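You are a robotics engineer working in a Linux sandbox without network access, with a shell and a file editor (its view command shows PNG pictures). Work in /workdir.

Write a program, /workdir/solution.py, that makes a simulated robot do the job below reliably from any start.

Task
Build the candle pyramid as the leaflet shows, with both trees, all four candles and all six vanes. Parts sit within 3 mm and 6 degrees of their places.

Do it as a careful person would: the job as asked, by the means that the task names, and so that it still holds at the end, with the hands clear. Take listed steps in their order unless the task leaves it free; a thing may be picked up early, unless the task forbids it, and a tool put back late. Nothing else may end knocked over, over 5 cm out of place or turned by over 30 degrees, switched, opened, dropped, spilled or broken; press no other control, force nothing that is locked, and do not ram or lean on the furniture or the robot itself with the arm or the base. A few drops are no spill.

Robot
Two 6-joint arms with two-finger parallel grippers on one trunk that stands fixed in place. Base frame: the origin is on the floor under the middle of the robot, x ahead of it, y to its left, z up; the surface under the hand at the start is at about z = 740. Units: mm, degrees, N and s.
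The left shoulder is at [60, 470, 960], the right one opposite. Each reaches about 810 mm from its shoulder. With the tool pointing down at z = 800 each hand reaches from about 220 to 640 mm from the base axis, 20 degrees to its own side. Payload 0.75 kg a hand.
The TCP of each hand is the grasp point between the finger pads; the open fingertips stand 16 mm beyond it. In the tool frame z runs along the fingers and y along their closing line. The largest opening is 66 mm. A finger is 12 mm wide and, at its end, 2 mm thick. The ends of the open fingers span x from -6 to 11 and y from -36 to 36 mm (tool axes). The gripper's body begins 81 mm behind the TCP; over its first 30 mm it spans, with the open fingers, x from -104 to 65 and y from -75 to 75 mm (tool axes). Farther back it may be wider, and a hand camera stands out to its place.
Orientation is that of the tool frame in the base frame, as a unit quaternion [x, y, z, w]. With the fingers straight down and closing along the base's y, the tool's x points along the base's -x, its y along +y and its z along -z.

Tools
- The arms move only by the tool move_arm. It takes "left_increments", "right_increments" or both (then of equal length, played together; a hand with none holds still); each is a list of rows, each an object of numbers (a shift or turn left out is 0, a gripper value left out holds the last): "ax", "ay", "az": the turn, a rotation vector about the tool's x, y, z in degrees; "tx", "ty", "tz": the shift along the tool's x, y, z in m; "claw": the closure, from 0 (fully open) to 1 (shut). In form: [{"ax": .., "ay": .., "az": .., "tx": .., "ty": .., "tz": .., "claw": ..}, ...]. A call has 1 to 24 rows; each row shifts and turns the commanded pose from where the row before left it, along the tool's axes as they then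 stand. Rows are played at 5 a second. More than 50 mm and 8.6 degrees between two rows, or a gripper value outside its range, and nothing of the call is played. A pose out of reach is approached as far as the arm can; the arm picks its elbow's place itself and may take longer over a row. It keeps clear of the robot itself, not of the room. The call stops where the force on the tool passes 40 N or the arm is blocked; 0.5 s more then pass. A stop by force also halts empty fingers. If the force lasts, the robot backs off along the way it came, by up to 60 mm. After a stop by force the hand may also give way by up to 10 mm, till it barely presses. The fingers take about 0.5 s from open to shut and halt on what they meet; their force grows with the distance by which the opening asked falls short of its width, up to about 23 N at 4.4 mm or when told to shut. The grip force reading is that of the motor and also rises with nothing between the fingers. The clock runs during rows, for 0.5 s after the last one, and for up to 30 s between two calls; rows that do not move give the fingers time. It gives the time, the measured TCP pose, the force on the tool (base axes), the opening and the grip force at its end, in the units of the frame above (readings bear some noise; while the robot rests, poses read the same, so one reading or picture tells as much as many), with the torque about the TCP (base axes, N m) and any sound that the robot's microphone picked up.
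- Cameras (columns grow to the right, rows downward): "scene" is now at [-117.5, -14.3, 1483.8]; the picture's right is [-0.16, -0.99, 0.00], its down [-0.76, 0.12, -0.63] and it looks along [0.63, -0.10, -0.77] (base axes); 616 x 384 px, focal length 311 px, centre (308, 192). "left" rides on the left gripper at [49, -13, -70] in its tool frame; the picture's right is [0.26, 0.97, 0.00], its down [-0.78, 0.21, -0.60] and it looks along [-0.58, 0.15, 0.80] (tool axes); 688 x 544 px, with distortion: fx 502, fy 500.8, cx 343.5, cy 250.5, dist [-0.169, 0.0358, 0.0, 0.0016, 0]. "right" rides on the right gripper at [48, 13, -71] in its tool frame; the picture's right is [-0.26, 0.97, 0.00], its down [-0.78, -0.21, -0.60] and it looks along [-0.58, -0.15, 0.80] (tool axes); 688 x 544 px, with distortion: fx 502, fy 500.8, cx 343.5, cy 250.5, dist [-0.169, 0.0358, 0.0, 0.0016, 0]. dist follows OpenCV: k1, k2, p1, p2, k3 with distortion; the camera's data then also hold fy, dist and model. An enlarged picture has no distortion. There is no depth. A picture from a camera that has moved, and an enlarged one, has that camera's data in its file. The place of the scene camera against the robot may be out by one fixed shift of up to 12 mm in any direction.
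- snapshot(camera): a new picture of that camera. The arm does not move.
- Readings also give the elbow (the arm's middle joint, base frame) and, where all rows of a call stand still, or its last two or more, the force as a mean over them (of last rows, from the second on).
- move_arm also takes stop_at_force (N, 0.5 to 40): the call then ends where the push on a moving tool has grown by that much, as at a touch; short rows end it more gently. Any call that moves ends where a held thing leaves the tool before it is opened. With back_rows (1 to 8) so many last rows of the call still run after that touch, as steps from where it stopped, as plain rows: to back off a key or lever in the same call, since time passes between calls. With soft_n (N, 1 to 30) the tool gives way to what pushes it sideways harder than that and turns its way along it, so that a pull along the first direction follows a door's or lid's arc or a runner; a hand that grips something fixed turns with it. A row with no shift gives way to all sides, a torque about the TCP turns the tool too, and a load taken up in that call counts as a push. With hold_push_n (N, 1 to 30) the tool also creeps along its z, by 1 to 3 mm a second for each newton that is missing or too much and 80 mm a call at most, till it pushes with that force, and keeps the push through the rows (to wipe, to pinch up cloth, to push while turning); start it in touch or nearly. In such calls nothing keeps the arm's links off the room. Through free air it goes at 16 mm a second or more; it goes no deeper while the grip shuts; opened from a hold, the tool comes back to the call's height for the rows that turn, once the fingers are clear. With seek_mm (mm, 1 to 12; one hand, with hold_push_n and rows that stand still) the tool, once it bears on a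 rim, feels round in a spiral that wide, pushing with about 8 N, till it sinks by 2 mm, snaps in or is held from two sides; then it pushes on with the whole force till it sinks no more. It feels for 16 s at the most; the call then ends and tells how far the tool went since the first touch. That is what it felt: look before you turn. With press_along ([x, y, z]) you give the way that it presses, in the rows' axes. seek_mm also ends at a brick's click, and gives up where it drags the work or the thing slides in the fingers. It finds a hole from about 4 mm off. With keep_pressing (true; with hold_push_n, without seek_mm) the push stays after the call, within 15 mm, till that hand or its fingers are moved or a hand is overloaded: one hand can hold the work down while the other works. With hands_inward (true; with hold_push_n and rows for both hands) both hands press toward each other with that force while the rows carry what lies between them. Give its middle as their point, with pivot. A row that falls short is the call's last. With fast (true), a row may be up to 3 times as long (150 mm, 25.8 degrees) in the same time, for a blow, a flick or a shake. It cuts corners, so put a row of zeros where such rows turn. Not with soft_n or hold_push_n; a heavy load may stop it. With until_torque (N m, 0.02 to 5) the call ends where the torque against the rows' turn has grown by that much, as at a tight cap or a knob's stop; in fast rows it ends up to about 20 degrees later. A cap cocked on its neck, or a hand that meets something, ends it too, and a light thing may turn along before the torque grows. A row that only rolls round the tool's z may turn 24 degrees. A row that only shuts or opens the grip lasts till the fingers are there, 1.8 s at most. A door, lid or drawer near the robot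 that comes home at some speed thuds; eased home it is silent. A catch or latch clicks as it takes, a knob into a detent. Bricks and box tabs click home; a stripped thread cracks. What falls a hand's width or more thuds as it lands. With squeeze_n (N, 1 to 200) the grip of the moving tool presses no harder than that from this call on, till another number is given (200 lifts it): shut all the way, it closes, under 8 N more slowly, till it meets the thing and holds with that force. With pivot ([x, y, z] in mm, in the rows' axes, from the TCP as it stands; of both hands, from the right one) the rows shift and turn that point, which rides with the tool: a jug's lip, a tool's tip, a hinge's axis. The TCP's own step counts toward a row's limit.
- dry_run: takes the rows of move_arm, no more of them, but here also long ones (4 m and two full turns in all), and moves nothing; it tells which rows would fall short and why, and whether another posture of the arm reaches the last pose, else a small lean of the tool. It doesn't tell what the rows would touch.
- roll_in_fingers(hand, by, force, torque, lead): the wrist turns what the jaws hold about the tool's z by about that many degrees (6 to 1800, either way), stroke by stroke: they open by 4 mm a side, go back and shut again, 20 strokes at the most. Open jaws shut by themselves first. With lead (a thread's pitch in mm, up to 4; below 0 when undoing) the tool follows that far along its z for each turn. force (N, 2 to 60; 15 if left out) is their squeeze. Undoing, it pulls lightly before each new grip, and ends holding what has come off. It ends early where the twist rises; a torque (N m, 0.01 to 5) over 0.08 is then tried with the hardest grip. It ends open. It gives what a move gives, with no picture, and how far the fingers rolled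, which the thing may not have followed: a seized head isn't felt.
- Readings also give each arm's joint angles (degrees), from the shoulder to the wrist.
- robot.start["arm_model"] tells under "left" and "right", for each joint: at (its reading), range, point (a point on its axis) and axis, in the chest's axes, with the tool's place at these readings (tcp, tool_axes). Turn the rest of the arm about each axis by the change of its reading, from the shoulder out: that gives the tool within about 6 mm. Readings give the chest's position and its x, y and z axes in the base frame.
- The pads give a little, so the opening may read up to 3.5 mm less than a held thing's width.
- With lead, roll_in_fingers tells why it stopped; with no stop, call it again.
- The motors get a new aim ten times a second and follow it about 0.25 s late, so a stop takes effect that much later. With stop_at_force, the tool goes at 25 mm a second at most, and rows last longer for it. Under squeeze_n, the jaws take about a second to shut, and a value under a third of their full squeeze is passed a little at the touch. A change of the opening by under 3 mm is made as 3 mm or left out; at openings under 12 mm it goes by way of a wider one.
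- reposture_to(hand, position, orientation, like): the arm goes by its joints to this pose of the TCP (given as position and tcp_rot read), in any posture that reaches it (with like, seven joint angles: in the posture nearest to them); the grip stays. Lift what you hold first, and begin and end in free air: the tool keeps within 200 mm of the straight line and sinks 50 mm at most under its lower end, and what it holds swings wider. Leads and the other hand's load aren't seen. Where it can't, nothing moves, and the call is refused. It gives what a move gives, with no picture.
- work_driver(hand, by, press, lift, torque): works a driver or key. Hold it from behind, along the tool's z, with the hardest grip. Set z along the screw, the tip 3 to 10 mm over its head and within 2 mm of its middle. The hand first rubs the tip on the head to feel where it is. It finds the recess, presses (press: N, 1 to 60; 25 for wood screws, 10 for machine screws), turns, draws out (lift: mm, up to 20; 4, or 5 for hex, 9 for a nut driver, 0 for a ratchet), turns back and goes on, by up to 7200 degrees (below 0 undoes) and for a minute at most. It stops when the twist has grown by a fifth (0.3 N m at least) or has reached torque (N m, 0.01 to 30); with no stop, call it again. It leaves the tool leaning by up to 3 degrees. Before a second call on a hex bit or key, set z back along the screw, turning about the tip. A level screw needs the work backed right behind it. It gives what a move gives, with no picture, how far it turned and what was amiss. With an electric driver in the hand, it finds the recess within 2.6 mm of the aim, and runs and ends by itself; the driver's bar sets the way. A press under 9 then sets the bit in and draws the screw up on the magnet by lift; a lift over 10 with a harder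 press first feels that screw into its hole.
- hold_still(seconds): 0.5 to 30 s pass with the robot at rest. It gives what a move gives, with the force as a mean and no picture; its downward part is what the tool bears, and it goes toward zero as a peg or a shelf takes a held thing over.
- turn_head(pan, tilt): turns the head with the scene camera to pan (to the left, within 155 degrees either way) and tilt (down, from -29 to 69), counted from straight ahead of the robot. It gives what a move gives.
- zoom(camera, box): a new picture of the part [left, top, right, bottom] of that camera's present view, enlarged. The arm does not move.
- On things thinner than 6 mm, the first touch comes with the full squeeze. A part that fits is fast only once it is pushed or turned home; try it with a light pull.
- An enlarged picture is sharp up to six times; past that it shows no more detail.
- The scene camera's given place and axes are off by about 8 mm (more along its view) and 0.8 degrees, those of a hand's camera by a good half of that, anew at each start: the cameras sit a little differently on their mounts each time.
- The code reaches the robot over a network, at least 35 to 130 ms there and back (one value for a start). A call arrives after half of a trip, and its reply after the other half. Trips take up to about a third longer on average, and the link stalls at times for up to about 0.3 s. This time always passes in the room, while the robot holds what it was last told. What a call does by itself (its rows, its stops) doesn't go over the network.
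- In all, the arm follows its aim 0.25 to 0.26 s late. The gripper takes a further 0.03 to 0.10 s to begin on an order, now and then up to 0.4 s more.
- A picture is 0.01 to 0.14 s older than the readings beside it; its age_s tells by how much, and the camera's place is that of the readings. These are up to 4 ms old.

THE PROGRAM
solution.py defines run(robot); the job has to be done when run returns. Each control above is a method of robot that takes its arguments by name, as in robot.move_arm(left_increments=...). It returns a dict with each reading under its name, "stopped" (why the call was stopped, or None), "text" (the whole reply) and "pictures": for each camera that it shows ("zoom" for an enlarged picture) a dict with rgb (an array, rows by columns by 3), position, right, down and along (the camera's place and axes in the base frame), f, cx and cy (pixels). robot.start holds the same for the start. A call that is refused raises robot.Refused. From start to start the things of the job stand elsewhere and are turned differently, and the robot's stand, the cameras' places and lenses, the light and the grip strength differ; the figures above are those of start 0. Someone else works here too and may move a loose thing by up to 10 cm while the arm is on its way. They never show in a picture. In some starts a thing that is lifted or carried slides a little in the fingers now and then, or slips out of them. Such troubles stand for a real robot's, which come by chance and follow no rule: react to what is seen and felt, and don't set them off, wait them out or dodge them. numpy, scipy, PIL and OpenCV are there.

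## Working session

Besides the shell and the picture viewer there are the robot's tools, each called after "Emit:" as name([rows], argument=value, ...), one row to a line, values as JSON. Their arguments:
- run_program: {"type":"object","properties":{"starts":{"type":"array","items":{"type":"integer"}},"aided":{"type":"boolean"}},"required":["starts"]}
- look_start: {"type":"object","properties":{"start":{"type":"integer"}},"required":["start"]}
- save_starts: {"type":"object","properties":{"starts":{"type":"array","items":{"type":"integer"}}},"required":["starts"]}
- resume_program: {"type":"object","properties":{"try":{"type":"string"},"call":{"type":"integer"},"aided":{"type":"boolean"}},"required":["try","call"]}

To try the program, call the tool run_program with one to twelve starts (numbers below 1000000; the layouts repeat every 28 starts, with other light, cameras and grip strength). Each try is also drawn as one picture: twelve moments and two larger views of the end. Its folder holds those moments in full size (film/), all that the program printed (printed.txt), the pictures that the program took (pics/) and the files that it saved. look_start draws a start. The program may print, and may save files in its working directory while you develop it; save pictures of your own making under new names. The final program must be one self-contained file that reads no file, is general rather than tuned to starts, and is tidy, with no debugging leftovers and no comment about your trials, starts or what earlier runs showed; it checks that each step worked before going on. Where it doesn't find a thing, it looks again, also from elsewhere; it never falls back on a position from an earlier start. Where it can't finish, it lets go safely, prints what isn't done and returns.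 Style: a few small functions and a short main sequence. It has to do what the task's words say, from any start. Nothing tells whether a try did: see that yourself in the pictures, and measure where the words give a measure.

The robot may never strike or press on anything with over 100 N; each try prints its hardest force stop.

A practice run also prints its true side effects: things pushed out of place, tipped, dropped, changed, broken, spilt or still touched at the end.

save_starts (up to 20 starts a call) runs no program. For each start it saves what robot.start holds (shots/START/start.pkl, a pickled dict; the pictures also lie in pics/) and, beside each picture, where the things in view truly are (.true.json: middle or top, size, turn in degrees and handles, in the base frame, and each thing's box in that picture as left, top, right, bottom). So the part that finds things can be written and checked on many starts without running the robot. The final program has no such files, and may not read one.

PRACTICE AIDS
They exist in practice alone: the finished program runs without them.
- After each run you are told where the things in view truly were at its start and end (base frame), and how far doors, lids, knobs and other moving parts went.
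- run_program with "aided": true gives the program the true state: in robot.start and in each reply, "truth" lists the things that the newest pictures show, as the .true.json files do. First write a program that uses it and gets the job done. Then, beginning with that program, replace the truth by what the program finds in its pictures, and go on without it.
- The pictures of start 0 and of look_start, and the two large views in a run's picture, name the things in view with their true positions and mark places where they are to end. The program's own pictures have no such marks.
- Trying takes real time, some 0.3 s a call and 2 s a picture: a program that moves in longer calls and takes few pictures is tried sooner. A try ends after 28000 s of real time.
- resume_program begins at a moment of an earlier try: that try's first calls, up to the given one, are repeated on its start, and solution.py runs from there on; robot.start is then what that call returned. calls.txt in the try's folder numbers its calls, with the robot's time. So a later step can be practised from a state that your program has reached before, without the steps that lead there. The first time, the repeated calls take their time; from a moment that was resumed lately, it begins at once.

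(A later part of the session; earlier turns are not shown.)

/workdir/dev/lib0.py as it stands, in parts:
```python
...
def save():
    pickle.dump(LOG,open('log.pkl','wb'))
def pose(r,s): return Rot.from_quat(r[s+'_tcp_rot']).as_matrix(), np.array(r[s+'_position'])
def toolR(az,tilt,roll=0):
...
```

View /workdir/pics/a.png

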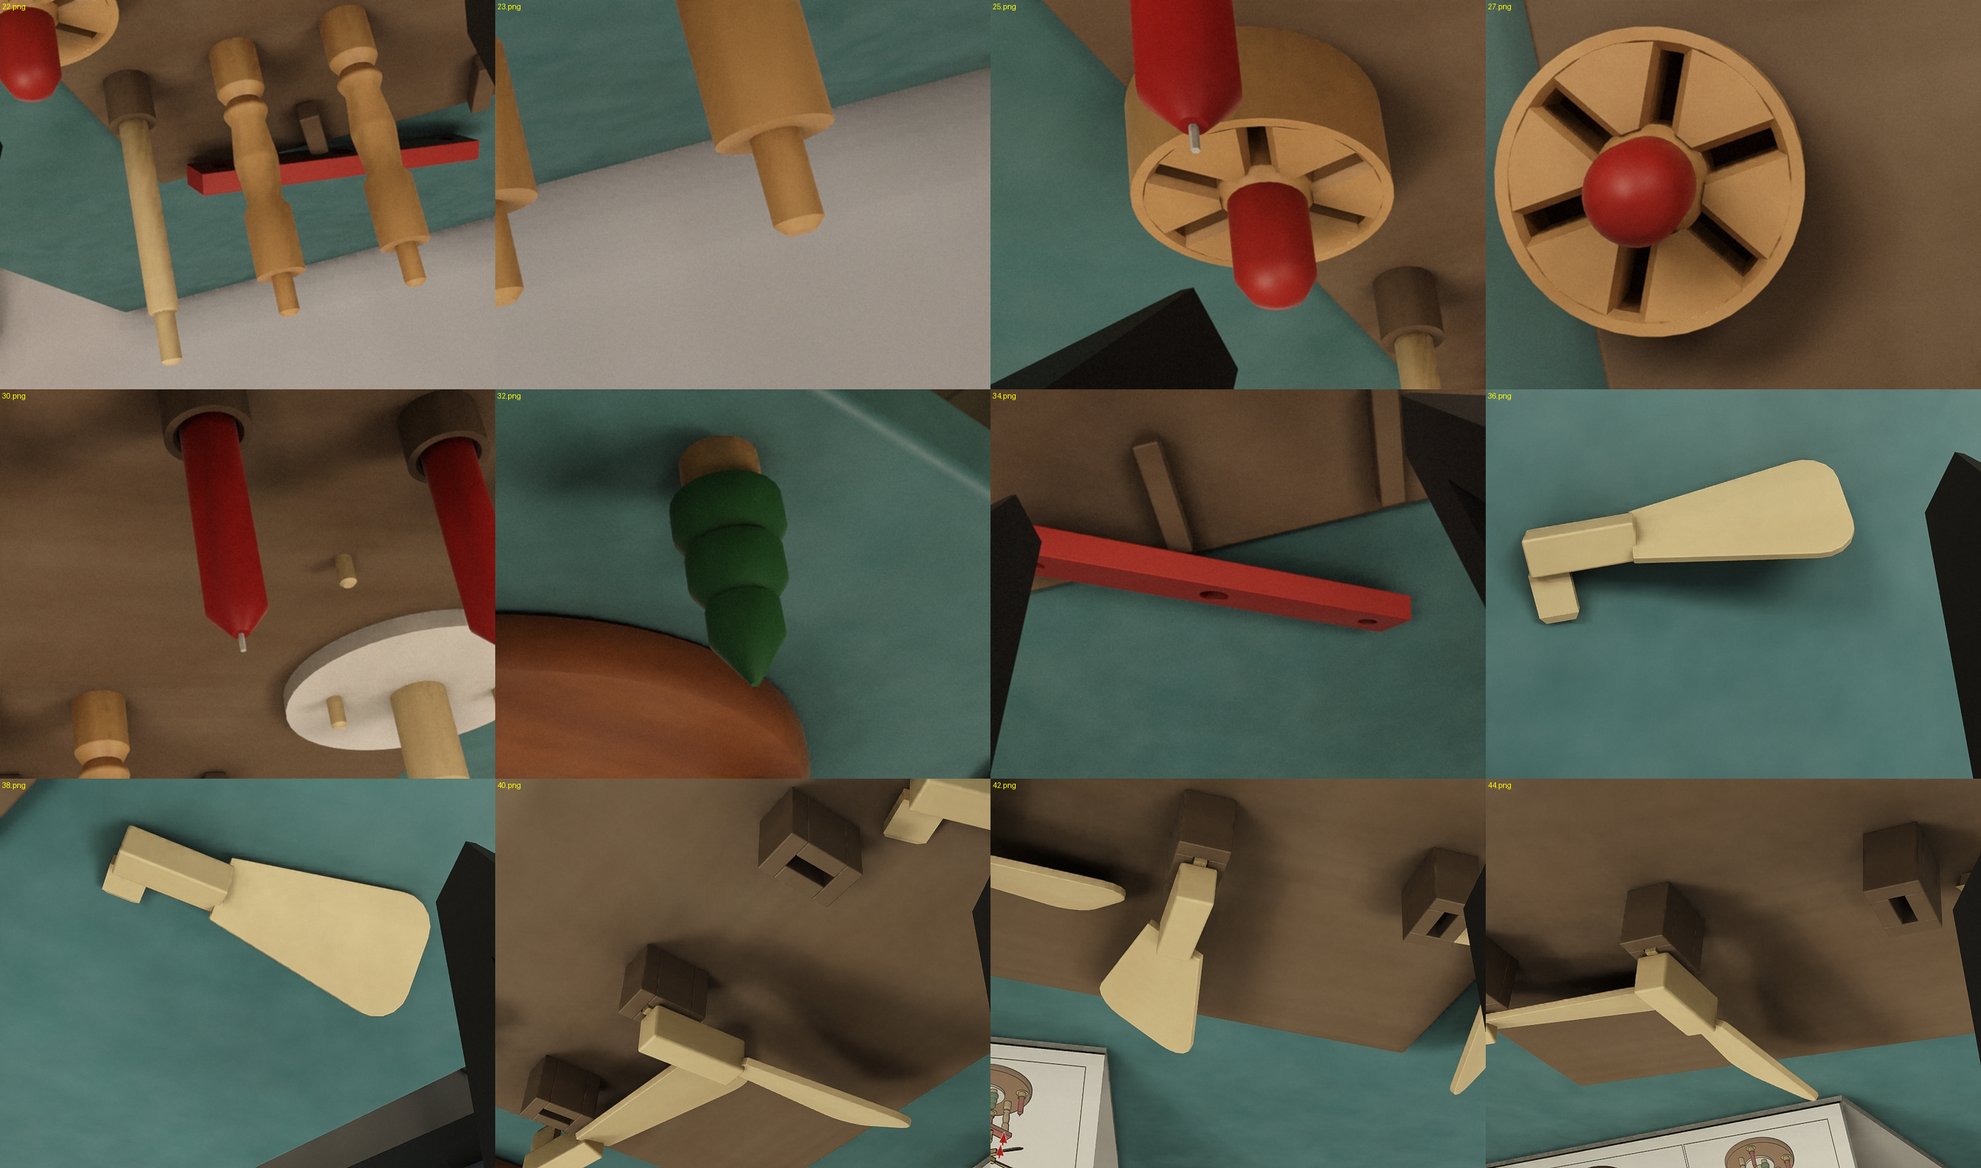

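```bash
mkdir -p /workdir/src && cd /workdir; cat > src/a_base.py <<'E'
"""Builds the candle pyramid with two arms, guided by fitting models of the parts to camera pictures.

Lengths are in mm and angles in degrees. A pose is a 4 x 4 matrix in the robot's base frame.
"""
import itertools

import cv2
import numpy as np
from scipy.spatial import ConvexHull
from scipy.spatial.transform import Rotation

TABLE = 740.0
UP = np.array([0.0, 0.0, 1.0])


class Trouble(Exception):
    """A step did not go as planned."""


# ---------------------------------------------------------------- poses

def unit(v):
    return v / np.maximum(np.linalg.norm(v, axis=-1, keepdims=True), 1e-12)


def shift(x=0.0, y=0.0, z=0.0):
    pose = np.eye(4)
    pose[:3, 3] = x, y, z
    return pose


def turn(axis, angle):
    i, j = {"x": (1, 2), "y": (2, 0), "z": (0, 1)}[axis]
    c, s = np.cos(np.radians(angle)), np.sin(np.radians(angle))
    pose = np.eye(4)
    pose[i, i], pose[i, j], pose[j, i], pose[j, j] = c, -s, s, c
    return pose


def inverse(pose):
    out = np.eye(4)
    out[:3, :3] = pose[:3, :3].T
    out[:3, 3] = -pose[:3, :3].T @ pose[:3, 3]
    return out


def carry(pose, points):
    return np.asarray(points, float) @ pose[:3, :3].T + pose[:3, 3]


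def nudged(pose, step):
    """The pose shifted by step[:3] and turned about its own origin by step[3:], both in outer axes."""
    out = pose.copy()
    out[:3, :3] = Rotation.from_rotvec(step[3:], degrees=True).as_matrix() @ pose[:3, :3]
    out[:3, 3] += step[:3]
    return out


def offset(pose, origin):
    """The step that nudges origin into pose."""
    spin = Rotation.from_matrix(pose[:3, :3] @ origin[:3, :3].T).as_rotvec(degrees=True)
    return np.r_[pose[:3, 3] - origin[:3, 3], spin]


def angle_between(a, b):
    return np.degrees(np.arccos(np.clip(np.sum(unit(a) * unit(b), axis=-1), -1, 1)))


def heading(v):
    return np.degrees(np.arctan2(v[1], v[0]))


def wrapped(angle, period=360.0):
    return (angle + period / 2) % period - period / 2
E
cat > src/b_shape.py <<'E'


# ---------------------------------------------------------------- solids

MATERIALS = "table board base pale wood white red green brass wall robot".split()
FLOOR, BOARD, BASE, PALE, WOOD, WHITE, RED, GREEN, BRASS, WALL, ROBOT = range(len(MATERIALS))


class Lathe:
    """A solid of revolution; its profile of (radius, height) runs from the foot outward and up."""

    def __init__(self, material, profile, at=(0.0, 0.0)):
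        self.material, self.at = material, np.array([*at, 0.0])
        self.profile = np.array(profile, float)
        self.low, self.high = self.profile[:-1], self.profile[1:]
        self.normals = unit(self.high - self.low)[:, ::-1] * [1, -1]
        ring = np.radians(np.arange(0, 360, 15))
        self.corners = np.vstack([self.place(np.tile(p, (len(ring), 1)), ring) for p in self.profile])

    def place(self, profile, angle):
        return np.c_[profile[:, 0] * np.cos(angle), profile[:, 0] * np.sin(angle), profile[:, 1]] + self.at

    def hit(self, eye, rays):
        """How far each ray goes before it meets the solid."""
        eye = eye - self.at
        (r0, z0), (r1, z1) = self.low.T, self.high.T
        flat = np.abs(z1 - z0) < 1e-6
        slope = (r1 - r0) / np.where(flat, np.inf, z1 - z0)
        dx, dy, dz = rays.T[:, :, None]
        r = r0 + slope * (eye[2] - z0)
        a = dx * dx + dy * dy - (slope * dz) ** 2
        b = dx * eye[0] + dy * eye[1] - r * slope * dz
        with np.errstate(all="ignore"):
            root = np.sqrt(b * b - a * (eye[0] ** 2 + eye[1] ** 2 - r * r))
            side = np.stack([(-b - root) / a, (-b + root) / a])
            on_side = ~flat & ((eye[2] + side * dz - z0) * (eye[2] + side * dz - z1) <= 0) & (side > 0)
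            face = (z0 - eye[2]) / dz
            reach = np.hypot(eye[0] + face * dx, eye[1] + face * dy)
            on_face = flat & ((reach - r0) * (reach - r1) <= 0) & (face > 0)
        return np.minimum(np.where(on_side, side, np.inf).min((0, 2)), np.where(on_face, face, np.inf).min(1))

    def edges(self, eye, spacing):
        """Points on the outline seen from eye, with their tangents and outward normals."""
        eye, found = eye - self.at, []
        away, towards = max(np.hypot(*eye[:2]), 1e-6), np.arctan2(eye[1], eye[0])

        def add(profile, angle, along, normal):
            c, s, one = np.cos(angle), np.sin(angle), np.ones(len(angle))
            tangent = np.c_[-s, c, 0 * c] if along is None else np.c_[along[0] * c, along[0] * s, along[1] * one]
            found.append(np.c_[self.place(profile, angle), tangent, normal[0] * c, normal[0] * s, normal[1] * one])

        for low, high, normal in zip(self.low, self.high, self.normals):
            count = int(np.linalg.norm(high - low) / spacing + 0.6)
            grazing = (normal @ low - normal[1] * eye[2]) / (normal[0] * away) if abs(normal[0]) > 1e-6 else 2
            if count and abs(grazing) < 1:
                line = low + np.outer((np.arange(count) + 0.5) / count, high - low)
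                for side in (-1, 1):
                    add(line, np.full(count, towards + side * np.arccos(grazing)), unit(high - low), normal)
        before, after = self.normals[[0, *range(len(self.low))]], self.normals[[*range(len(self.low)), -1]]
        before[0], after[-1] = (0, -1), (0, 1)
        for point, one, two in zip(self.profile, before, after):
            if point[0] > 0.3 and one[0] * two[1] - one[1] * two[0] > 0.05:
                count = max(8, int(2 * np.pi * point[0] / spacing))
                angle = towards + (np.arange(count) + 0.5) * 2 * np.pi / count
                sight = np.c_[away * np.cos(angle - towards) - point[0], np.full(count, eye[2] - point[1])]
                angle = angle[(sight @ one) * (sight @ two) < 0]
                add(np.tile(point, (len(angle), 1)), angle, None, unit(one + two))
        return np.vstack(found) if found else np.zeros((0, 9))


class Block:
    """The convex solid around some points."""

    def __init__(self, material, points):
        hull = ConvexHull(points)
        self.material, self.corners = material, hull.points[hull.vertices]
        self.planes = np.unique(hull.equations.round(5), axis=0)
        ridges = []
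        for i, (corners, others) in enumerate(zip(hull.simplices, hull.neighbors)):
            for k, j in enumerate(others):
                one, two = hull.equations[i, :3], hull.equations[j, :3]
                if i < j and one @ two < 0.9999:
                    ridges.append([*hull.points[np.delete(corners, k)], one, two])
        self.ridges = np.array(ridges)

    def hit(self, eye, rays):
        rate = rays @ self.planes[:, :3].T
        with np.errstate(all="ignore"):
            cross = -(self.planes[:, :3] @ eye + self.planes[:, 3]) / rate
        enter, leave = np.where(rate < 0, cross, -np.inf).max(1), np.where(rate >= 0, cross, np.inf).min(1)
        return np.where((enter < leave) & (enter > 0), enter, np.inf)

    def edges(self, eye, spacing):
        start, end, one, two = self.ridges.transpose(1, 0, 2)
        outline = np.sum(one * (eye - start), 1) * np.sum(two * (eye - start), 1) < 0
        counts = (np.linalg.norm(end - start, axis=1) / spacing + 0.6).astype(int) * outline
        ridge = np.repeat(np.arange(len(counts)), counts)
        share = (np.arange(len(ridge)) - np.repeat(np.cumsum(counts) - counts, counts) + 0.5) / counts[ridge]
        span = (end - start)[ridge]
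        return np.c_[start[ridge] + share[:, None] * span, unit(span), unit(one + two)[ridge]]


def box(material, xs, ys, zs, pose=np.eye(4)):
    return Block(material, carry(pose, list(itertools.product(xs, ys, zs))))


class Frame:
    """Something with a pose, which may ride on another frame."""

    def __init__(self, pose, parent=None):
        self.local, self.parent = pose, parent

    @property
    def pose(self):
        return self.local if self.parent is None else self.parent.pose @ self.local

    @pose.setter
    def pose(self, pose):
        self.local = pose if self.parent is None else inverse(self.parent.pose) @ pose

    @property
    def position(self):
        return self.pose[:3, 3]

    def ride_on(self, parent):
        pose, self.parent = self.pose, parent
        self.pose = pose

    def rides_on(self, frame):
        return frame is self or (self.parent is not None and self.parent.rides_on(frame))


class Body(Frame):
    """A frame with a shape."""

    def __init__(self, name, solids, pose, parent=None):
        super().__init__(pose, parent)
        self.name, self.solids = name, solids
        self.corners = np.vstack([solid.corners for solid in solids])
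        self.middle = (self.corners.min(0) + self.corners.max(0)) / 2
        self.radius = np.linalg.norm(self.corners - self.middle, axis=1).max() + 1

    @property
    def centre(self):
        return carry(self.pose, self.middle)


def cast(bodies, eye, rays):
    """What unit rays meet first: the distance, the material and the solid's number (100 a body)."""
    with np.errstate(all="ignore"):
        depth = np.where(rays[:, 2] < 0, (TABLE - eye[2]) / rays[:, 2], 1e5)
    material, number = np.full(len(rays), FLOOR), np.full(len(rays), -1)
    for i, body in enumerate(bodies):
        back = inverse(body.pose)
        origin, turned = carry(back, eye), rays @ back[:3, :3].T
        towards = body.middle - origin
        near = np.flatnonzero(towards @ towards - np.maximum(turned @ towards, 0) ** 2 < body.radius ** 2)
        for k, solid in enumerate(body.solids if len(near) else ()):
            reach = solid.hit(origin, turned[near])
            first = reach < depth[near]
            depth[near[first]], material[near[first]], number[near[first]] = reach[first], solid.material, 100 * i + k
    return depth, material, number
E
cat > src/d_vision.py <<'E'


# ---------------------------------------------------------------- pictures

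def tones(rgb):
    """Brightness and two colour ratios, as logarithms."""
    r, g, b = np.log(np.moveaxis(rgb, -1, 0) + 4.0)
    return np.stack([(r + g + b) / 3, r - g, b - g], -1)


def colour_table():
    """For each colour of a coarse cube, the chance that it belongs to each material."""
    levels = (np.arange(CUBE) + 0.5) ** 2 * 255 / CUBE ** 2
    tone = tones(np.stack(np.meshgrid(levels, levels, levels, indexing="ij"), -1)).reshape(-1, 3)
    density = np.zeros((len(tone), len(MATERIALS)))
    for material, weight, mean, spread in COLOURS:
        whiten = np.linalg.inv(np.array([[spread[0], 0, 0], [spread[1], spread[2], 0], spread[3:]]))
        distance = np.sum(((tone - mean) @ whiten.T) ** 2, 1)
        density[:, material] += weight * np.linalg.det(whiten) * (1 + distance / 8) ** -5.5
    return (density / (density.sum(1, keepdims=True) + 0.02)).astype(np.float32)


CUBE = 64
CHANCES = colour_table()


def colour_index(rgb):
    level = np.minimum(np.sqrt(np.maximum(rgb, 0) / 255) * CUBE, CUBE - 1).astype(np.int32)
    return (level[..., 0] * CUBE + level[..., 1]) * CUBE + level[..., 2]


def camera_pose(shot):
    pose = shift(*shot["position"])
    pose[:3, :3] = Rotation.from_matrix(np.c_[shot["right"], shot["down"], shot["along"]]).as_matrix()
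    return pose


class Picture:
    """A picture without distortion and colour cast, taken by the camera whose frame is given."""

    def __init__(self, shot, camera, gain=1.0):
        self.camera, self.f, self.middle = camera, shot["f"], np.array([shot["cx"], shot["cy"]], float)
        rgb = shot["rgb"].astype(np.float32)
        if "dist" in shot:
            lens = np.array([[self.f, 0, shot["cx"]], [0, shot["fy"], shot["cy"]], [0, 0, 1]])
            self.middle = self.middle + 40
            ideal = np.array([[self.f, 0, self.middle[0]], [0, self.f, self.middle[1]], [0, 0, 1]])
            size = rgb.shape[1] + 80, rgb.shape[0] + 80
            maps = cv2.initUndistortRectifyMap(lens, np.array(shot["dist"], float), None, ideal, size, cv2.CV_32FC1)
            rgb = cv2.remap(rgb, *maps, cv2.INTER_LINEAR, borderValue=(20, 20, 20))
        else:
            self.middle = self.middle - 0.5
        self.rgb = cv2.GaussianBlur(rgb * np.float32(gain), (0, 0), 0.6)
        self.size = np.array(rgb.shape[1::-1])

    def project(self, points):
        seen = carry(inverse(self.camera.pose), points)
        return self.middle + self.f * seen[..., :2] / np.maximum(seen[..., 2:], 1.0)

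    def rays(self, pixels):
        flat = (np.asarray(pixels, float) - self.middle) / self.f
        return unit(np.concatenate([flat, np.ones(flat.shape[:-1] + (1,))], -1)) @ self.camera.pose[:3, :3].T

    def on_level(self, pixels, height):
        """Where the sight lines of some pixels meet a level plane."""
        eye, rays = self.camera.position, self.rays(pixels)
        return eye + rays * (height - eye[2]) / rays[..., 2:]

    def shows(self, pixels, margin=3):
        return np.all((pixels >= margin) & (pixels < self.size - 1 - margin), -1)

    def sample(self, pixels):
        pixels = pixels.astype(np.float32)
        return cv2.remap(self.rgb, pixels[..., 0], pixels[..., 1], cv2.INTER_LINEAR, borderValue=(20, 20, 20))

    def chances(self):
        return CHANCES[colour_index(self.rgb)]

    def scale(self, point):
        """Pixels to the mm at a point."""
        return self.f / max(np.linalg.norm(point - self.camera.position), 30.0)


class Outline:
    """Points on the outline of a body that nothing hides in a picture."""

    def __init__(self, picture, body, scene, most=260):
        self.picture, self.body = picture, body
        eye, pose = picture.camera.position, body.pose
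        spacing = max(3.5 / picture.scale(body.centre), 12 * body.radius / most)
        edges = [solid.edges(carry(inverse(pose), eye), spacing) for solid in body.solids]
        solid = np.repeat(np.arange(len(edges)), [len(e) for e in edges])
        edges = np.vstack(edges)
        points = carry(pose, edges[:, :3])
        pixels = picture.project(points)
        shown = picture.shows(pixels) & ((points - eye) @ picture.camera.pose[:3, 2] > 15)
        edges, solid, points, pixels = edges[shown], solid[shown], points[shown], pixels[shown]
        along = unit(picture.project(points + 0.01 * edges[:, 3:6] @ pose[:3, :3].T) - pixels)
        outward = picture.project(points + 0.01 * edges[:, 6:] @ pose[:3, :3].T) - pixels
        normals = along[:, ::-1] * [1, -1]
        normals *= np.where(np.sum(normals * outward, 1) < 0, -1, 1)[:, None]
        bodies = [body] + [other for other in scene if other is not body]
        probes = np.vstack([pixels - 0.7 * normals, pixels + 2.0 * normals])
        depth, material, number = (a.reshape(2, -1) for a in cast(bodies, eye, picture.rays(probes)))
        slack = 1.0 + 8.0 / picture.scale(body.centre)
        clear = (number[0] == solid) & (depth[1] > np.linalg.norm(points - eye, axis=1) - slack)
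        clear &= material[0] != material[1]
        self.points, self.normals, self.solid = edges[clear, :3], normals[clear], solid[clear]
        self.inner, self.outer = material[0][clear], material[1][clear]

    def pixels(self):
        return self.picture.project(carry(self.body.pose, self.points))

    def measure(self, width):
        """Looks across the outline, within width pixels, for the step from the body's colour to another."""
        pixels, count = self.pixels(), len(self.points)
        self.found, self.weight, self.hidden = pixels, np.zeros(count), np.zeros(count, bool)
        if not count:
            return
        steps = np.arange(-int(width) - 3, int(width) + 4)
        line = pixels[:, None] + steps[:, None] * self.normals[:, None]
        side = self.normals[:, None, ::-1] * [1, -1]
        rgb = sum(self.picture.sample(line + k * side) for k in (-1, 0, 1)) / 3
        index, row = colour_index(rgb), np.arange(count)
        own, dark = CHANCES[index, self.inner[:, None]], CHANCES[index, ROBOT]
        dark = dark * ((self.inner != ROBOT) & (self.outer != ROBOT))[:, None]
        slope = np.linalg.norm(rgb[:, 2:] - rgb[:, :-2], axis=2)
        before, here, after = slope[:, 1:-3], slope[:, 2:-2], slope[:, 3:-1]
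        inside = np.maximum(own[:, :-6], own[:, 1:-5])
        outside = np.minimum(own[:, 5:-1], own[:, 6:])
        score = np.maximum(inside - outside, 0) * (1 - np.maximum(dark[:, 5:-1], dark[:, 6:]))
        score = score * here / (here + 8) * (here >= before) * (here > after)
        best = np.argmax(score * np.exp(-(steps[3:-3] / (width + 1.0)) ** 2), 1)
        a, b, c = before[row, best], here[row, best], after[row, best]
        distance = steps[3:-3][best] + np.clip(0.5 * (a - c) / np.minimum(a - 2 * b + c, -1e-6), -0.5, 0.5)
        self.found = pixels + distance[:, None] * self.normals
        self.weight = np.where(score[row, best] > 0.15, score[row, best], 0)
        self.hidden = dark[:, len(steps) // 2 - 2:len(steps) // 2 + 4].max(1) > 0.6

    def misses(self):
        return np.sum((self.found - self.pixels()) * self.normals, 1)

    def gradient(self, frame):
        """How the outline moves across itself, in pixels, for a nudge of the frame."""
        camera, points = self.picture.camera.pose, carry(self.body.pose, self.points)
        seen = carry(inverse(camera), points)
        pull = np.c_[self.normals, -np.sum(self.normals * seen[:, :2], 1) / seen[:, 2]]
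        pull = (pull * self.picture.f / seen[:, 2:]) @ camera[:3, :3].T
        sign = self.body.rides_on(frame) - self.picture.camera.rides_on(frame)
        return sign * np.c_[pull, np.radians(np.cross(points - frame.position, pull))]
E
cat > dev/env.py <<'E'
import sys,glob,pickle,os,time
def load(*names,extra=''):
    g={}
    files=sorted(glob.glob('/workdir/src/*.py'))
    if names: files=[f for f in files if os.path.basename(f)[0] in names[0]]
    for f in files: exec(compile(open(f).read(),f,'exec'),g)
    import numpy as np; np.set_printoptions(precision=2,suppress=True,linewidth=200)
    return g
def log(n): return pickle.load(open(glob.glob(f'/workdir/runs/{n:03d}_*/log.pkl')[0],'rb'))
E
python3 - <<'E'
import sys; sys.path.insert(0,'dev')
from env import *
import numpy as np
L=log(7)
def s(i,x,y): 
    p=list(L[i]['pictures'].values())[0]; return p['rgb'][y-2:y+3,x-2:x+3].reshape(-1,3).mean(0).round()
from PIL import Image
im=Image.new('RGB',(616*3,384*2))
for k,i in enumerate([2,3,4,6,7,9]): im.paste(Image.fromarray(L[i]['pictures']['zoom']['rgb']),((k%3)*616,(k//3)*384))
im.save('pics/a.png')
for i in [1,2,11,12,13,15,35,36]:
    p=list(L[i]['pictures'].values())[0]; print({k:v for k,v in p.items() if k!='rgb'})
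E
```

```text
{'position': array([-1.1570e+02,  1.0000e-01,  1.4847e+03]), 'right': array([ 4.e-04, -1.e+00,  0.e+00]), 'down': array([-7.670e-01, -3.000e-04, -6.417e-01]), 'along': array([ 6.417e-01,  3.000e-04, -7.670e-01]), 'f': 311.3, 'cx': 308.0, 'cy': 192.0, 'age_s': 0.017}
{'position': array([-1.1570e+02,  1.0000e-01,  1.4847e+03]), 'right': array([ 4.e-04, -1.e+00,  0.e+00]), 'down': array([-7.670e-01, -3.000e-04, -6.417e-01]), 'along': array([ 6.417e-01,  3.000e-04, -7.670e-01]), 'f': 1573.1, 'cx': 103.4, 'cy': 197.1, 'age_s': 0.043}
{'position': array([ 318.5, -208.4, 1028.4]), 'right': array([-0.4243,  0.9055, -0.0048]), 'down': array([0.7216, 0.3413, 0.6023]), 'along': array([ 0.547 ,  0.2521, -0.7983]), 'f': 502.0, 'cx': 343.5, 'cy': 250.5, 'fy': 500.8, 'dist': array([-0.169 ,  0.0358,  0.    ,  0.0016,  0.    ]), 'model': 'radial', 'age_s': 0.04}
{'position': array([ 318.5, -208.4, 1028.4]), 'right': array([-0.4243,  0.9055, -0.0048]), 'down': array([0.7217, 0.3414, 0.6022]), 'along': array([ 0.547 ,  0.2521, -0.7983]), 'f': 2545.8, 'cx': 308.4, 'cy': 309.0, 'age_s': 0.043}
{'position': array([ 318.5, -208.4, 1028.4]), 'right': array([-0.4243,  0.9055, -0.0048]), 'down': array([0.7217, 0.3414, 0.6022]), 'along': array([ 0.547 ,  0.2521, -0.7983]), 'f': 2235.4, 'cx': 626.3, 'cy': 947.6, 'age_s': 0.037}
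{'position': array([ 226.2, -222.8,  920.2]), 'right': array([-0.2863,  0.9519,  0.1091]), 'down': array([0.4839, 0.0453, 0.874 ]), 'along': array([ 0.8269,  0.3029, -0.4736]), 'f': 502.0, 'cx': 343.5, 'cy': 250.5, 'fy': 500.8, 'dist': array([-0.169 ,  0.0358,  0.    ,  0.0016,  0.    ]), 'model': 'radial', 'age_s': 0.023}
{'position': array([ 402.2,  371.2, 1011.9]), 'right': array([-0.2266,  0.9679,  0.1084]), 'down': array([0.9688, 0.2126, 0.1275]), 'along': array([ 0.1004,  0.1338, -0.9859]), 'f': 502.0, 'cx': 343.5, 'cy': 250.5, 'fy': 500.8, 'dist': array([-0.169 ,  0.0358,  0.    ,  0.0016,  0.    ]), 'model': 'radial', 'age_s': 0.031}
{'position': array([ 402.2,  371.2, 1011.8]), 'right': array([-0.2266,  0.9679,  0.1084]), 'down': array([0.9688, 0.2126, 0.1275]), 'along': array([ 0.1004,  0.1338, -0.9859]), 'f': 1067.8, 'cx': 329.9, 'cy': 266.2, 'age_s': 0.024}
```

View /workdir/pics/a.png

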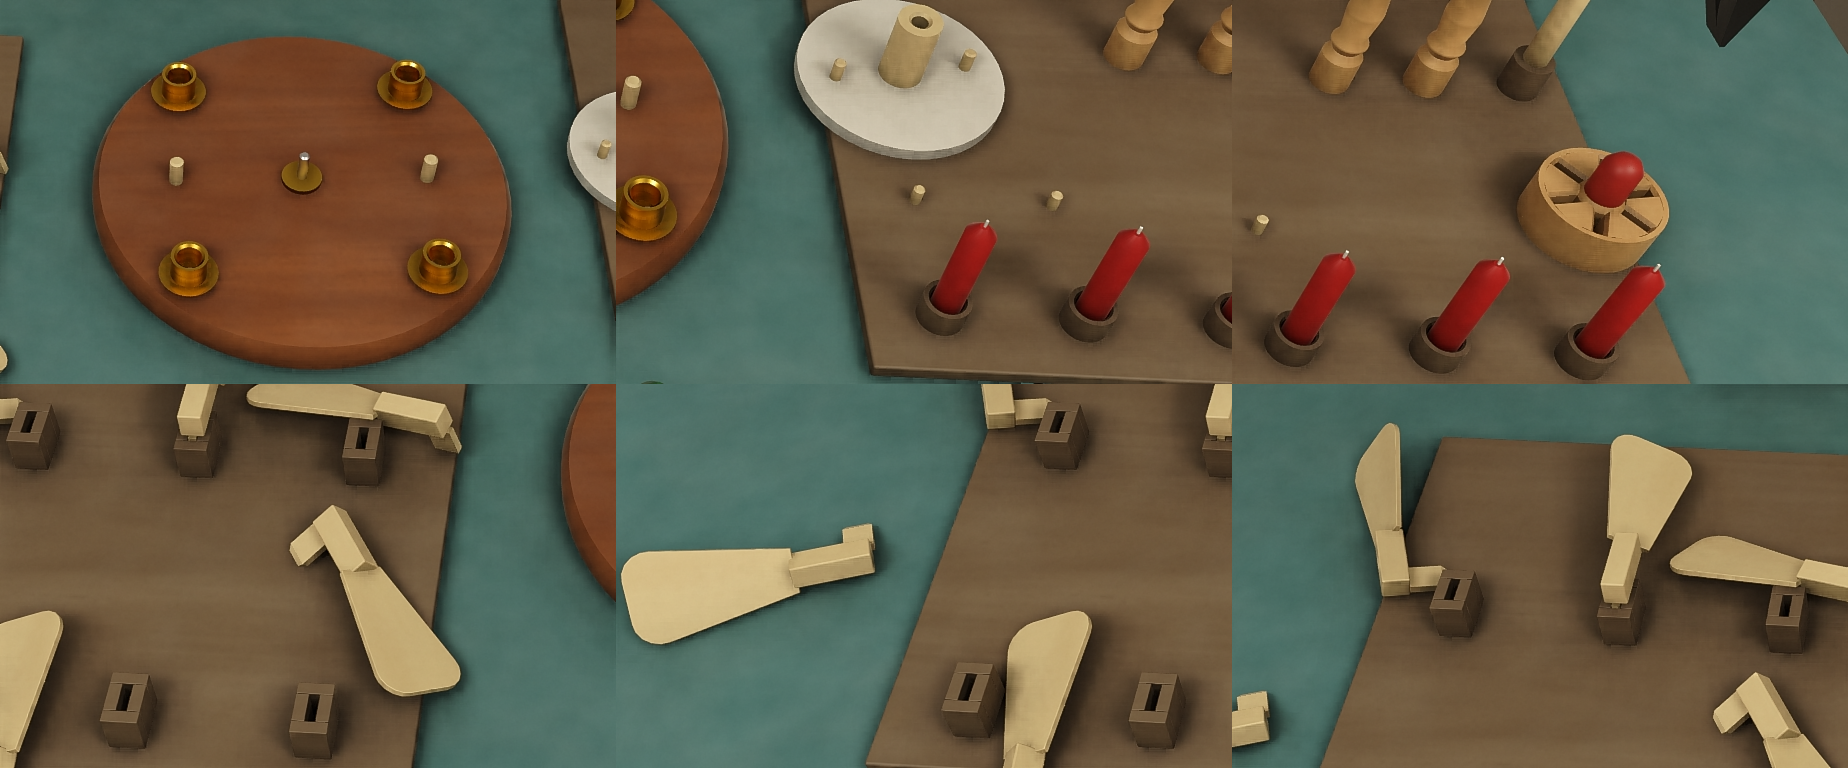

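```bash
cd /workdir; cat > src/c_parts.py <<'E'


COLOURS = [(m, 1.0, (np.log(np.array(c) + 4.0).mean(), np.log((c[0] + 4) / (c[1] + 4)), np.log((c[2] + 4) / (c[1] + 4))), (sl, 0, sa, 0, 0, sb))
           for m, c, sl, sa, sb in [
    (FLOOR, (65, 100, 90), .4, .15, .08), (BOARD, (88, 68, 46), .3, .09, .1), (BASE, (110, 58, 32), .35, .12, .12),
    (PALE, (170, 145, 98), .25, .08, .1), (WOOD, (160, 110, 60), .3, .1, .1), (WHITE, (180, 170, 155), .25, .07, .08),
    (RED, (130, 20, 20), .4, .35, .2), (GREEN, (22, 55, 25), .4, .2, .2), (BRASS, (115, 75, 15), .45, .2, .3),
    (WALL, (165, 162, 160), .3, .06, .06), (ROBOT, (24, 24, 22), .45, .1, .12)]]
E
cat >> src/d_vision.py <<'E'


# ---------------------------------------------------------------- fitting

def line_up(picture, outlines, reach, roll):
    """The turn of the camera that best lays the outlines on the picture's colours, and how well they then lie."""
    pixels = np.vstack([o.pixels() for o in outlines])
    normals = np.vstack([o.normals for o in outlines])
    inner = np.concatenate([o.inner for o in outlines])
    if len(pixels) < 10:
        return np.zeros(6), 0.0
    shrink = max(1, int(reach / 14))
    chances = cv2.blur(picture.chances(), (shrink + 1, shrink + 1))[::shrink, ::shrink]
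    span = int(reach / shrink) + 1
    chances = np.pad(chances, ((2 * span + 8,) * 2, (2 * span + 8,) * 2, (0, 0)))
    pick = np.linspace(0, len(pixels) - 1, min(len(pixels), 500)).astype(int)
    pixels, normals, inner = pixels[pick], normals[pick], inner[pick]
    middle, window = pixels.mean(0), np.arange(-span, span + 1)
    stride = np.degrees(1.5 * shrink / (pixels.std(0).max() + 1))
    best = -np.inf, None, None
    for angle in np.arange(-int(roll / stride), int(roll / stride) + 1) * stride:
        turned = ((pixels - middle) @ turn("z", angle)[:2, :2].T + middle) / shrink + 2 * span + 8
        score = 0.0
        for side in (1, -1):
            spot = np.rint(turned - side * 1.6 * normals).astype(int)
            u, v = np.clip(spot, span, np.array(chances.shape[1::-1]) - span - 1).T
            score = score + side * chances[v[:, None, None] + window[:, None], u[:, None, None] + window,
                                           inner[:, None, None]].mean(0)
        score = score - 0.02 * (window[:, None] ** 2 + window ** 2) / span ** 2
        v, u = np.unravel_index(score.argmax(), score.shape)
        if score[v, u] > best[0]:
            best = score[v, u], angle, np.array([window[u], window[v]]) * shrink
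    score, angle, slide = best
    moved = (pixels - middle) @ turn("z", angle)[:2, :2].T + middle + slide
    spin = Rotation.align_vectors(picture.rays(pixels), picture.rays(moved))[0]
    return np.r_[0, 0, 0, spin.as_rotvec(degrees=True)], score


def spread(shifts, turns):
    """The covariance of a pose from its standard deviations."""
    return np.diag(np.r_[np.ones(3) * shifts, np.ones(3) * turns] ** 2)


def fit(pictures, bodies, scene, free, widths=(8, 4, 2), expected=None):
    """Moves the free frames, given with their covariances, till the bodies' outlines lie on the pictures' edges.

    Gives the outlines and the frames' new covariances.
    """
    frames = list(free)
    homes = [(expected or {}).get(frame, frame.local) for frame in frames]
    stiffness = np.zeros((6 * len(frames),) * 2)
    for i, frame in enumerate(frames):
        stiffness[6 * i:6 * i + 6, 6 * i:6 * i + 6] = np.linalg.inv(free[frame])
    for width in widths:
        outlines = [o for o in (Outline(p, b, scene) for p in pictures for b in bodies if in_view(p, b)) if len(o.points)]
        for outline in outlines:
            outline.measure(width)
        for _ in range(3):
            strain = np.concatenate([offset(f.pose, home if f.parent is None else f.parent.pose @ home)
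                                     for f, home in zip(frames, homes)])
            normal, push = stiffness.copy(), -stiffness @ strain
            for outline in outlines:
                miss = outline.misses()
                slopes = np.hstack([outline.gradient(frame) for frame in frames])
                blur = np.hypot(0.5, 0.12 * outline.picture.scale(outline.body.centre))
                weight = outline.weight / (1 + (miss / max(0.35 * width, blur)) ** 2) ** 2
                weight = weight / (blur ** 2 * (2 + outline.weight.sum() / 30))
                normal += slopes.T @ (weight[:, None] * slopes)
                push += slopes.T @ (weight * miss)
            steps = np.linalg.solve(normal, push).reshape(-1, 6)
            for frame, step in zip(frames, steps):
                frame.pose = nudged(frame.pose, step)
    covariance = np.linalg.inv(normal)
    return outlines, {frame: covariance[6 * i:6 * i + 6, 6 * i:6 * i + 6] for i, frame in enumerate(frames)}


def in_view(picture, body):
    seen = carry(inverse(picture.camera.pose), body.centre)
    margin = body.radius * 1.5 * picture.f / max(seen[2], 1.0)
    return seen[2] > -body.radius and (seen[2] < 1.5 * body.radius or picture.shows(picture.project(body.centre), -margin))


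def agreement(outlines, body=None):
    """The share of the outline, where the robot doesn't hide it, that lies on an edge; and that many points."""
    hits = total = 0
    for outline in outlines:
        if body in (None, outline.body):
            limit = np.hypot(1.1, 0.3 * outline.picture.scale(outline.body.centre))
            close = (outline.weight > 0) & (np.abs(outline.misses()) < limit)
            hits, total = hits + close.sum(), total + (close | ~outline.hidden).sum()
    return hits / max(total, 1), hits
E
cat > dev/dv.py <<'E'
import sys; sys.path.insert(0,'/workdir/dev')
from env import *
globals().update(load(os.environ.get('MODS','abcd')))
from PIL import Image, ImageDraw
def draw(pic,outlines,scale=1,crop=None):
    im=np.clip(pic.rgb,0,255).astype(np.uint8).copy()
    if scale!=1: im=cv2.resize(im,None,fx=scale,fy=scale,interpolation=cv2.INTER_CUBIC)
    allp=[]
    for o in outlines:
        if o.picture is not pic: continue
        px=o.pixels(); allp.append(px); m=o.misses() if hasattr(o,'found') else np.zeros(len(px)); w=getattr(o,'weight',np.ones(len(px)))
        for p,mm,ww in zip(px,m,w):
            c=(255,0,255) if ww==0 else ((0,255,0) if abs(mm)<1 else (0,160,255))
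            q=np.rint((p+0.5)*scale-0.5).astype(int)
            if 0<=q[0]<im.shape[1]-1 and 0<=q[1]<im.shape[0]-1: im[q[1]:q[1]+2,q[0]:q[0]+2]=c
    if crop and allp:
        P=np.vstack(allp)*scale; a=np.maximum(P.min(0)-crop,0).astype(int); b=(P.max(0)+crop).astype(int); im=im[a[1]:b[1],a[0]:b[0]]
    return im
def sheet(ims,out='/workdir/pics/a.png',width=1900,maxh=1500):
    x=y=h=0; pos=[]
    for im in ims:
        if x+im.shape[1]>width and x: x=0;y+=h;h=0
        pos.append((x,y)); x+=im.shape[1]+2; h=max(h,im.shape[0]+2)
    W=max(p[0]+i.shape[1] for p,i in zip(pos,ims)); M=Image.new('RGB',(W,y+h))
    for p,i in zip(pos,ims): M.paste(Image.fromarray(i),p)
    if M.height>maxh: M=M.resize((int(M.width*maxh/M.height),maxh),Image.LANCZOS)
    M.save(out)
def shot(d): return list(d['pictures'].values())[0]
def shape_fit(make,params,bodies,pictures,scene,free,fixed=(),rounds=6,width=4,sig=1.0,verbose=True):
    """joint fit of shape params and poses"""
    names=[k for k in params if k not in fixed]; P=dict(params); frames=list(free); homes=[f.pose for f in frames]
    def setshape(P):
        s=make(**P)
        for b in bodies: b.solids=s; b.corners=np.vstack([x.corners for x in s]); b.middle=(b.corners.min(0)+b.corners.max(0))/2; b.radius=np.linalg.norm(b.corners-b.middle,axis=1).max()+1
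    for it in range(rounds):
        setshape(P); w=max(2,width*(1-it/(rounds-1)))
        outs=[o for o in (Outline(p,b,scene,most=900) for p in pictures for b in scene if in_view(p,b)) if len(o.points)]
        for o in outs: o.measure(w*max(1,o.picture.scale(o.body.centre)/2))
        from scipy.spatial import cKDTree
        def dist(o,solids):
            eye=carry(inverse(o.body.pose),o.picture.camera.position); d=np.zeros(len(o.points))
            for k in np.unique(o.solid):
                e=solids[k].edges(eye,0.25); m=o.solid==k
                if not len(e): continue
                X=carry(o.body.pose,e[:,:3]); px=o.picture.project(X); t=unit(o.picture.project(X+0.01*e[:,3:6]@o.body.pose[:3,:3].T)-px)
                j=cKDTree(e[:,:3]).query(o.points[m])[1]; n=t[j][:,::-1]*[1,-1]; n*=np.sign(np.sum(n*o.normals[m],1))[:,None]
                d[m]=np.sum((px[j]-o.pixels()[m])*n,1)
            return d
        var=[make(**{**P,k:P[k]+0.05}) for k in names]
        N=6*len(frames)+len(names); H=np.zeros((N,N)); g=np.zeros(N)
        for i,f in enumerate(frames):
            S=np.linalg.inv(free[f]); H[6*i:6*i+6,6*i:6*i+6]=S; g[6*i:6*i+6]=-S@offset(f.pose,homes[i])
        for i,k in enumerate(names): H[6*len(frames)+i,6*len(frames)+i]=1/sig**2; g[6*len(frames)+i]=-(P[k]-params[k])/sig**2/4
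        for o in outs:
            m=o.misses(); sc=o.picture.scale(o.body.centre)
            Js=np.zeros((len(m),len(names)))
            if o.body in bodies:
                d0=dist(o,o.body.solids); Js=np.stack([np.clip((dist(o,v)-d0)/0.05,-80*sc,80*sc) for v in var],1)
            J=np.hstack([o.gradient(f) for f in frames]+[Js]); W=o.weight/(1+(m/(0.4*w*max(1,sc/2)))**2)**2/(0.25+(0.08*sc)**2)/3
            H+=J.T@(W[:,None]*J); g+=J.T@(W*m)
        x=np.linalg.solve(H,g)
        for i,f in enumerate(frames): f.pose=nudged(f.pose,x[6*i:6*i+6])
        for i,k in enumerate(names): P[k]+=float(np.clip(x[6*len(frames)+i],-1.5,1.5))
    setshape(P); sd=np.sqrt(np.diag(np.linalg.inv(H)))[6*len(frames):]
    if verbose: print('  '.join(f'{k}={P[k]:.2f}({s:.2f})' for k,s in zip(names,sd)))
    outs=[o for o in (Outline(p,b,scene,most=600) for p in pictures for b in scene if in_view(p,b)) if len(o.points)]
    for o in outs: o.measure(3)
    return P,outs
E
cat > dev/fit_base.py <<'E'
from dv import *
L=log(7)
def base(R=125,h=18,bev=3,bz=8,cx=72,cy=72,dx=76,dr=4,dh=34,sr=17,sh=2,cr=10.5,ch=34,wr=12,wh=2,pr=3,ph=40,r0=125):
    S=[Lathe(BASE,[(0,0),(r0,0),(R,bz),(R-bev,h),(0,h)]),Lathe(BRASS,[(0,h),(wr,h),(wr,h+wh),(0,h+wh)]),Lathe(WALL,[(0,h),(pr,h),(pr,ph-.8),(pr-.8,ph),(0,ph)])]
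    S+=[Lathe(PALE,[(0,h),(dr,h),(dr,dh-1),(dr-1,dh),(0,dh)],(s*dx,0)) for s in(1,-1)]
    S+=[Lathe(BRASS,[(0,h),(sr,h),(sr,h+sh),(cr,h+sh),(cr,ch),(9,ch),(7.5,ch-1.5),(7.5,h+sh),(0,h+sh)],(a*cx,b*cy)) for a in(1,-1) for b in(1,-1)]
    return S
import inspect
P={k:float(v.default) for k,v in inspect.signature(base).parameters.items()}
B=Body('base',base(),shift(495,-122,740)@turn('z',-89))
cams={i:Frame(camera_pose(shot(L[i]))) for i in (2,11,15)}
pics=[Picture(shot(L[i]),cams[c]) for i,c in((2,2),(11,11),(15,15))]
free={}
for p in pics:
    t=time.time()
    home=p.camera.pose
    st,sc=line_up(p,[Outline(p,B,[B])],0.1*p.f if p.f<600 else 50,4); p.camera.pose=nudged(home,st); t1=time.time()
    o,c=fit([p],[B],[B],{p.camera:spread(10,3)},(12,8,4,2),{p.camera:home}); print(st,sc,offset(p.camera.pose,home),agreement(o),t1-t,time.time()-t1)
    free[p.camera]=spread(10,3)
P,outs=shape_fit(base,P,[B],pics,[B],free,fixed=('R',))
pics+=[Picture(shot(L[i]),cams[c]) for i,c in((12,11),(13,11),(14,11),(16,15),(17,15),(18,15))]
P,outs=shape_fit(base,P,[B],pics,[B],free,fixed=('R',),width=3)
for i,c in cams.items(): print(i,offset(c.pose,camera_pose(shot(L[i]))))
sheet([draw(pics[i],outs) for i in (0,1,2,4,6,7)])
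E
cd dev; time python3 fit_base.py
```

```text
[ 0.    0.    0.   -0.07  0.54 -0.09] 0.8031265510159793 [-5.14 -5.21 -9.01  0.06 -0.05  0.1 ] (np.float64(0.714859437751004), np.int64(178)) 0.1093149185180664 0.08619403839111328
[ 0.    0.    0.    2.26  1.78 -0.64] 0.5609806108227238 [-1.58 -3.06  3.6   2.79  1.93 -0.78] (np.float64(0.6866952789699571), np.int64(160)) 0.1489551067352295 0.0844728946685791
[ 0.    0.    0.    0.37  0.86 -2.95] 0.5423677175927739 [ 0.43 -5.11  4.88  0.72  1.37 -2.19] (np.float64(0.6190476190476191), np.int64(130)) 0.10359025001525879 0.08514237403869629
h=19.06(0.29)  bev=4.72(0.27)  bz=6.68(0.83)  cx=70.92(0.15)  cy=71.39(0.17)  dx=75.23(0.17)  dr=3.98(0.08)  dh=34.93(0.34)  sr=16.64(0.08)  sh=2.25(0.28)  cr=10.56(0.12)  ch=34.50(0.36)  wr=11.82(0.14)  wh=1.68(0.34)  pr=2.20(0.33)  ph=39.41(0.63)  r0=124.88(0.27)
h=19.85(0.19)  bev=5.53(0.14)  bz=6.46(0.52)  cx=70.64(0.07)  cy=71.09(0.09)  dx=74.91(0.08)  dr=3.96(0.04)  dh=35.57(0.21)  sr=16.79(0.03)  sh=1.57(0.13)  cr=10.48(0.04)  ch=35.32(0.20)  wr=11.88(0.05)  wh=1.56(0.11)  pr=2.21(0.16)  ph=40.03(0.37)  r0=124.51(0.14)
2 [ -4.9  -11.48 -16.83   0.2   -0.31   0.45]
11 [-1.17 -1.27  3.05  2.56  1.91 -0.91]
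15 [ 0.75 -3.58  0.99  0.92  0.9  -2.48]
real	0m21.891s
user	0m21.703s
sys	0m0.460s
```

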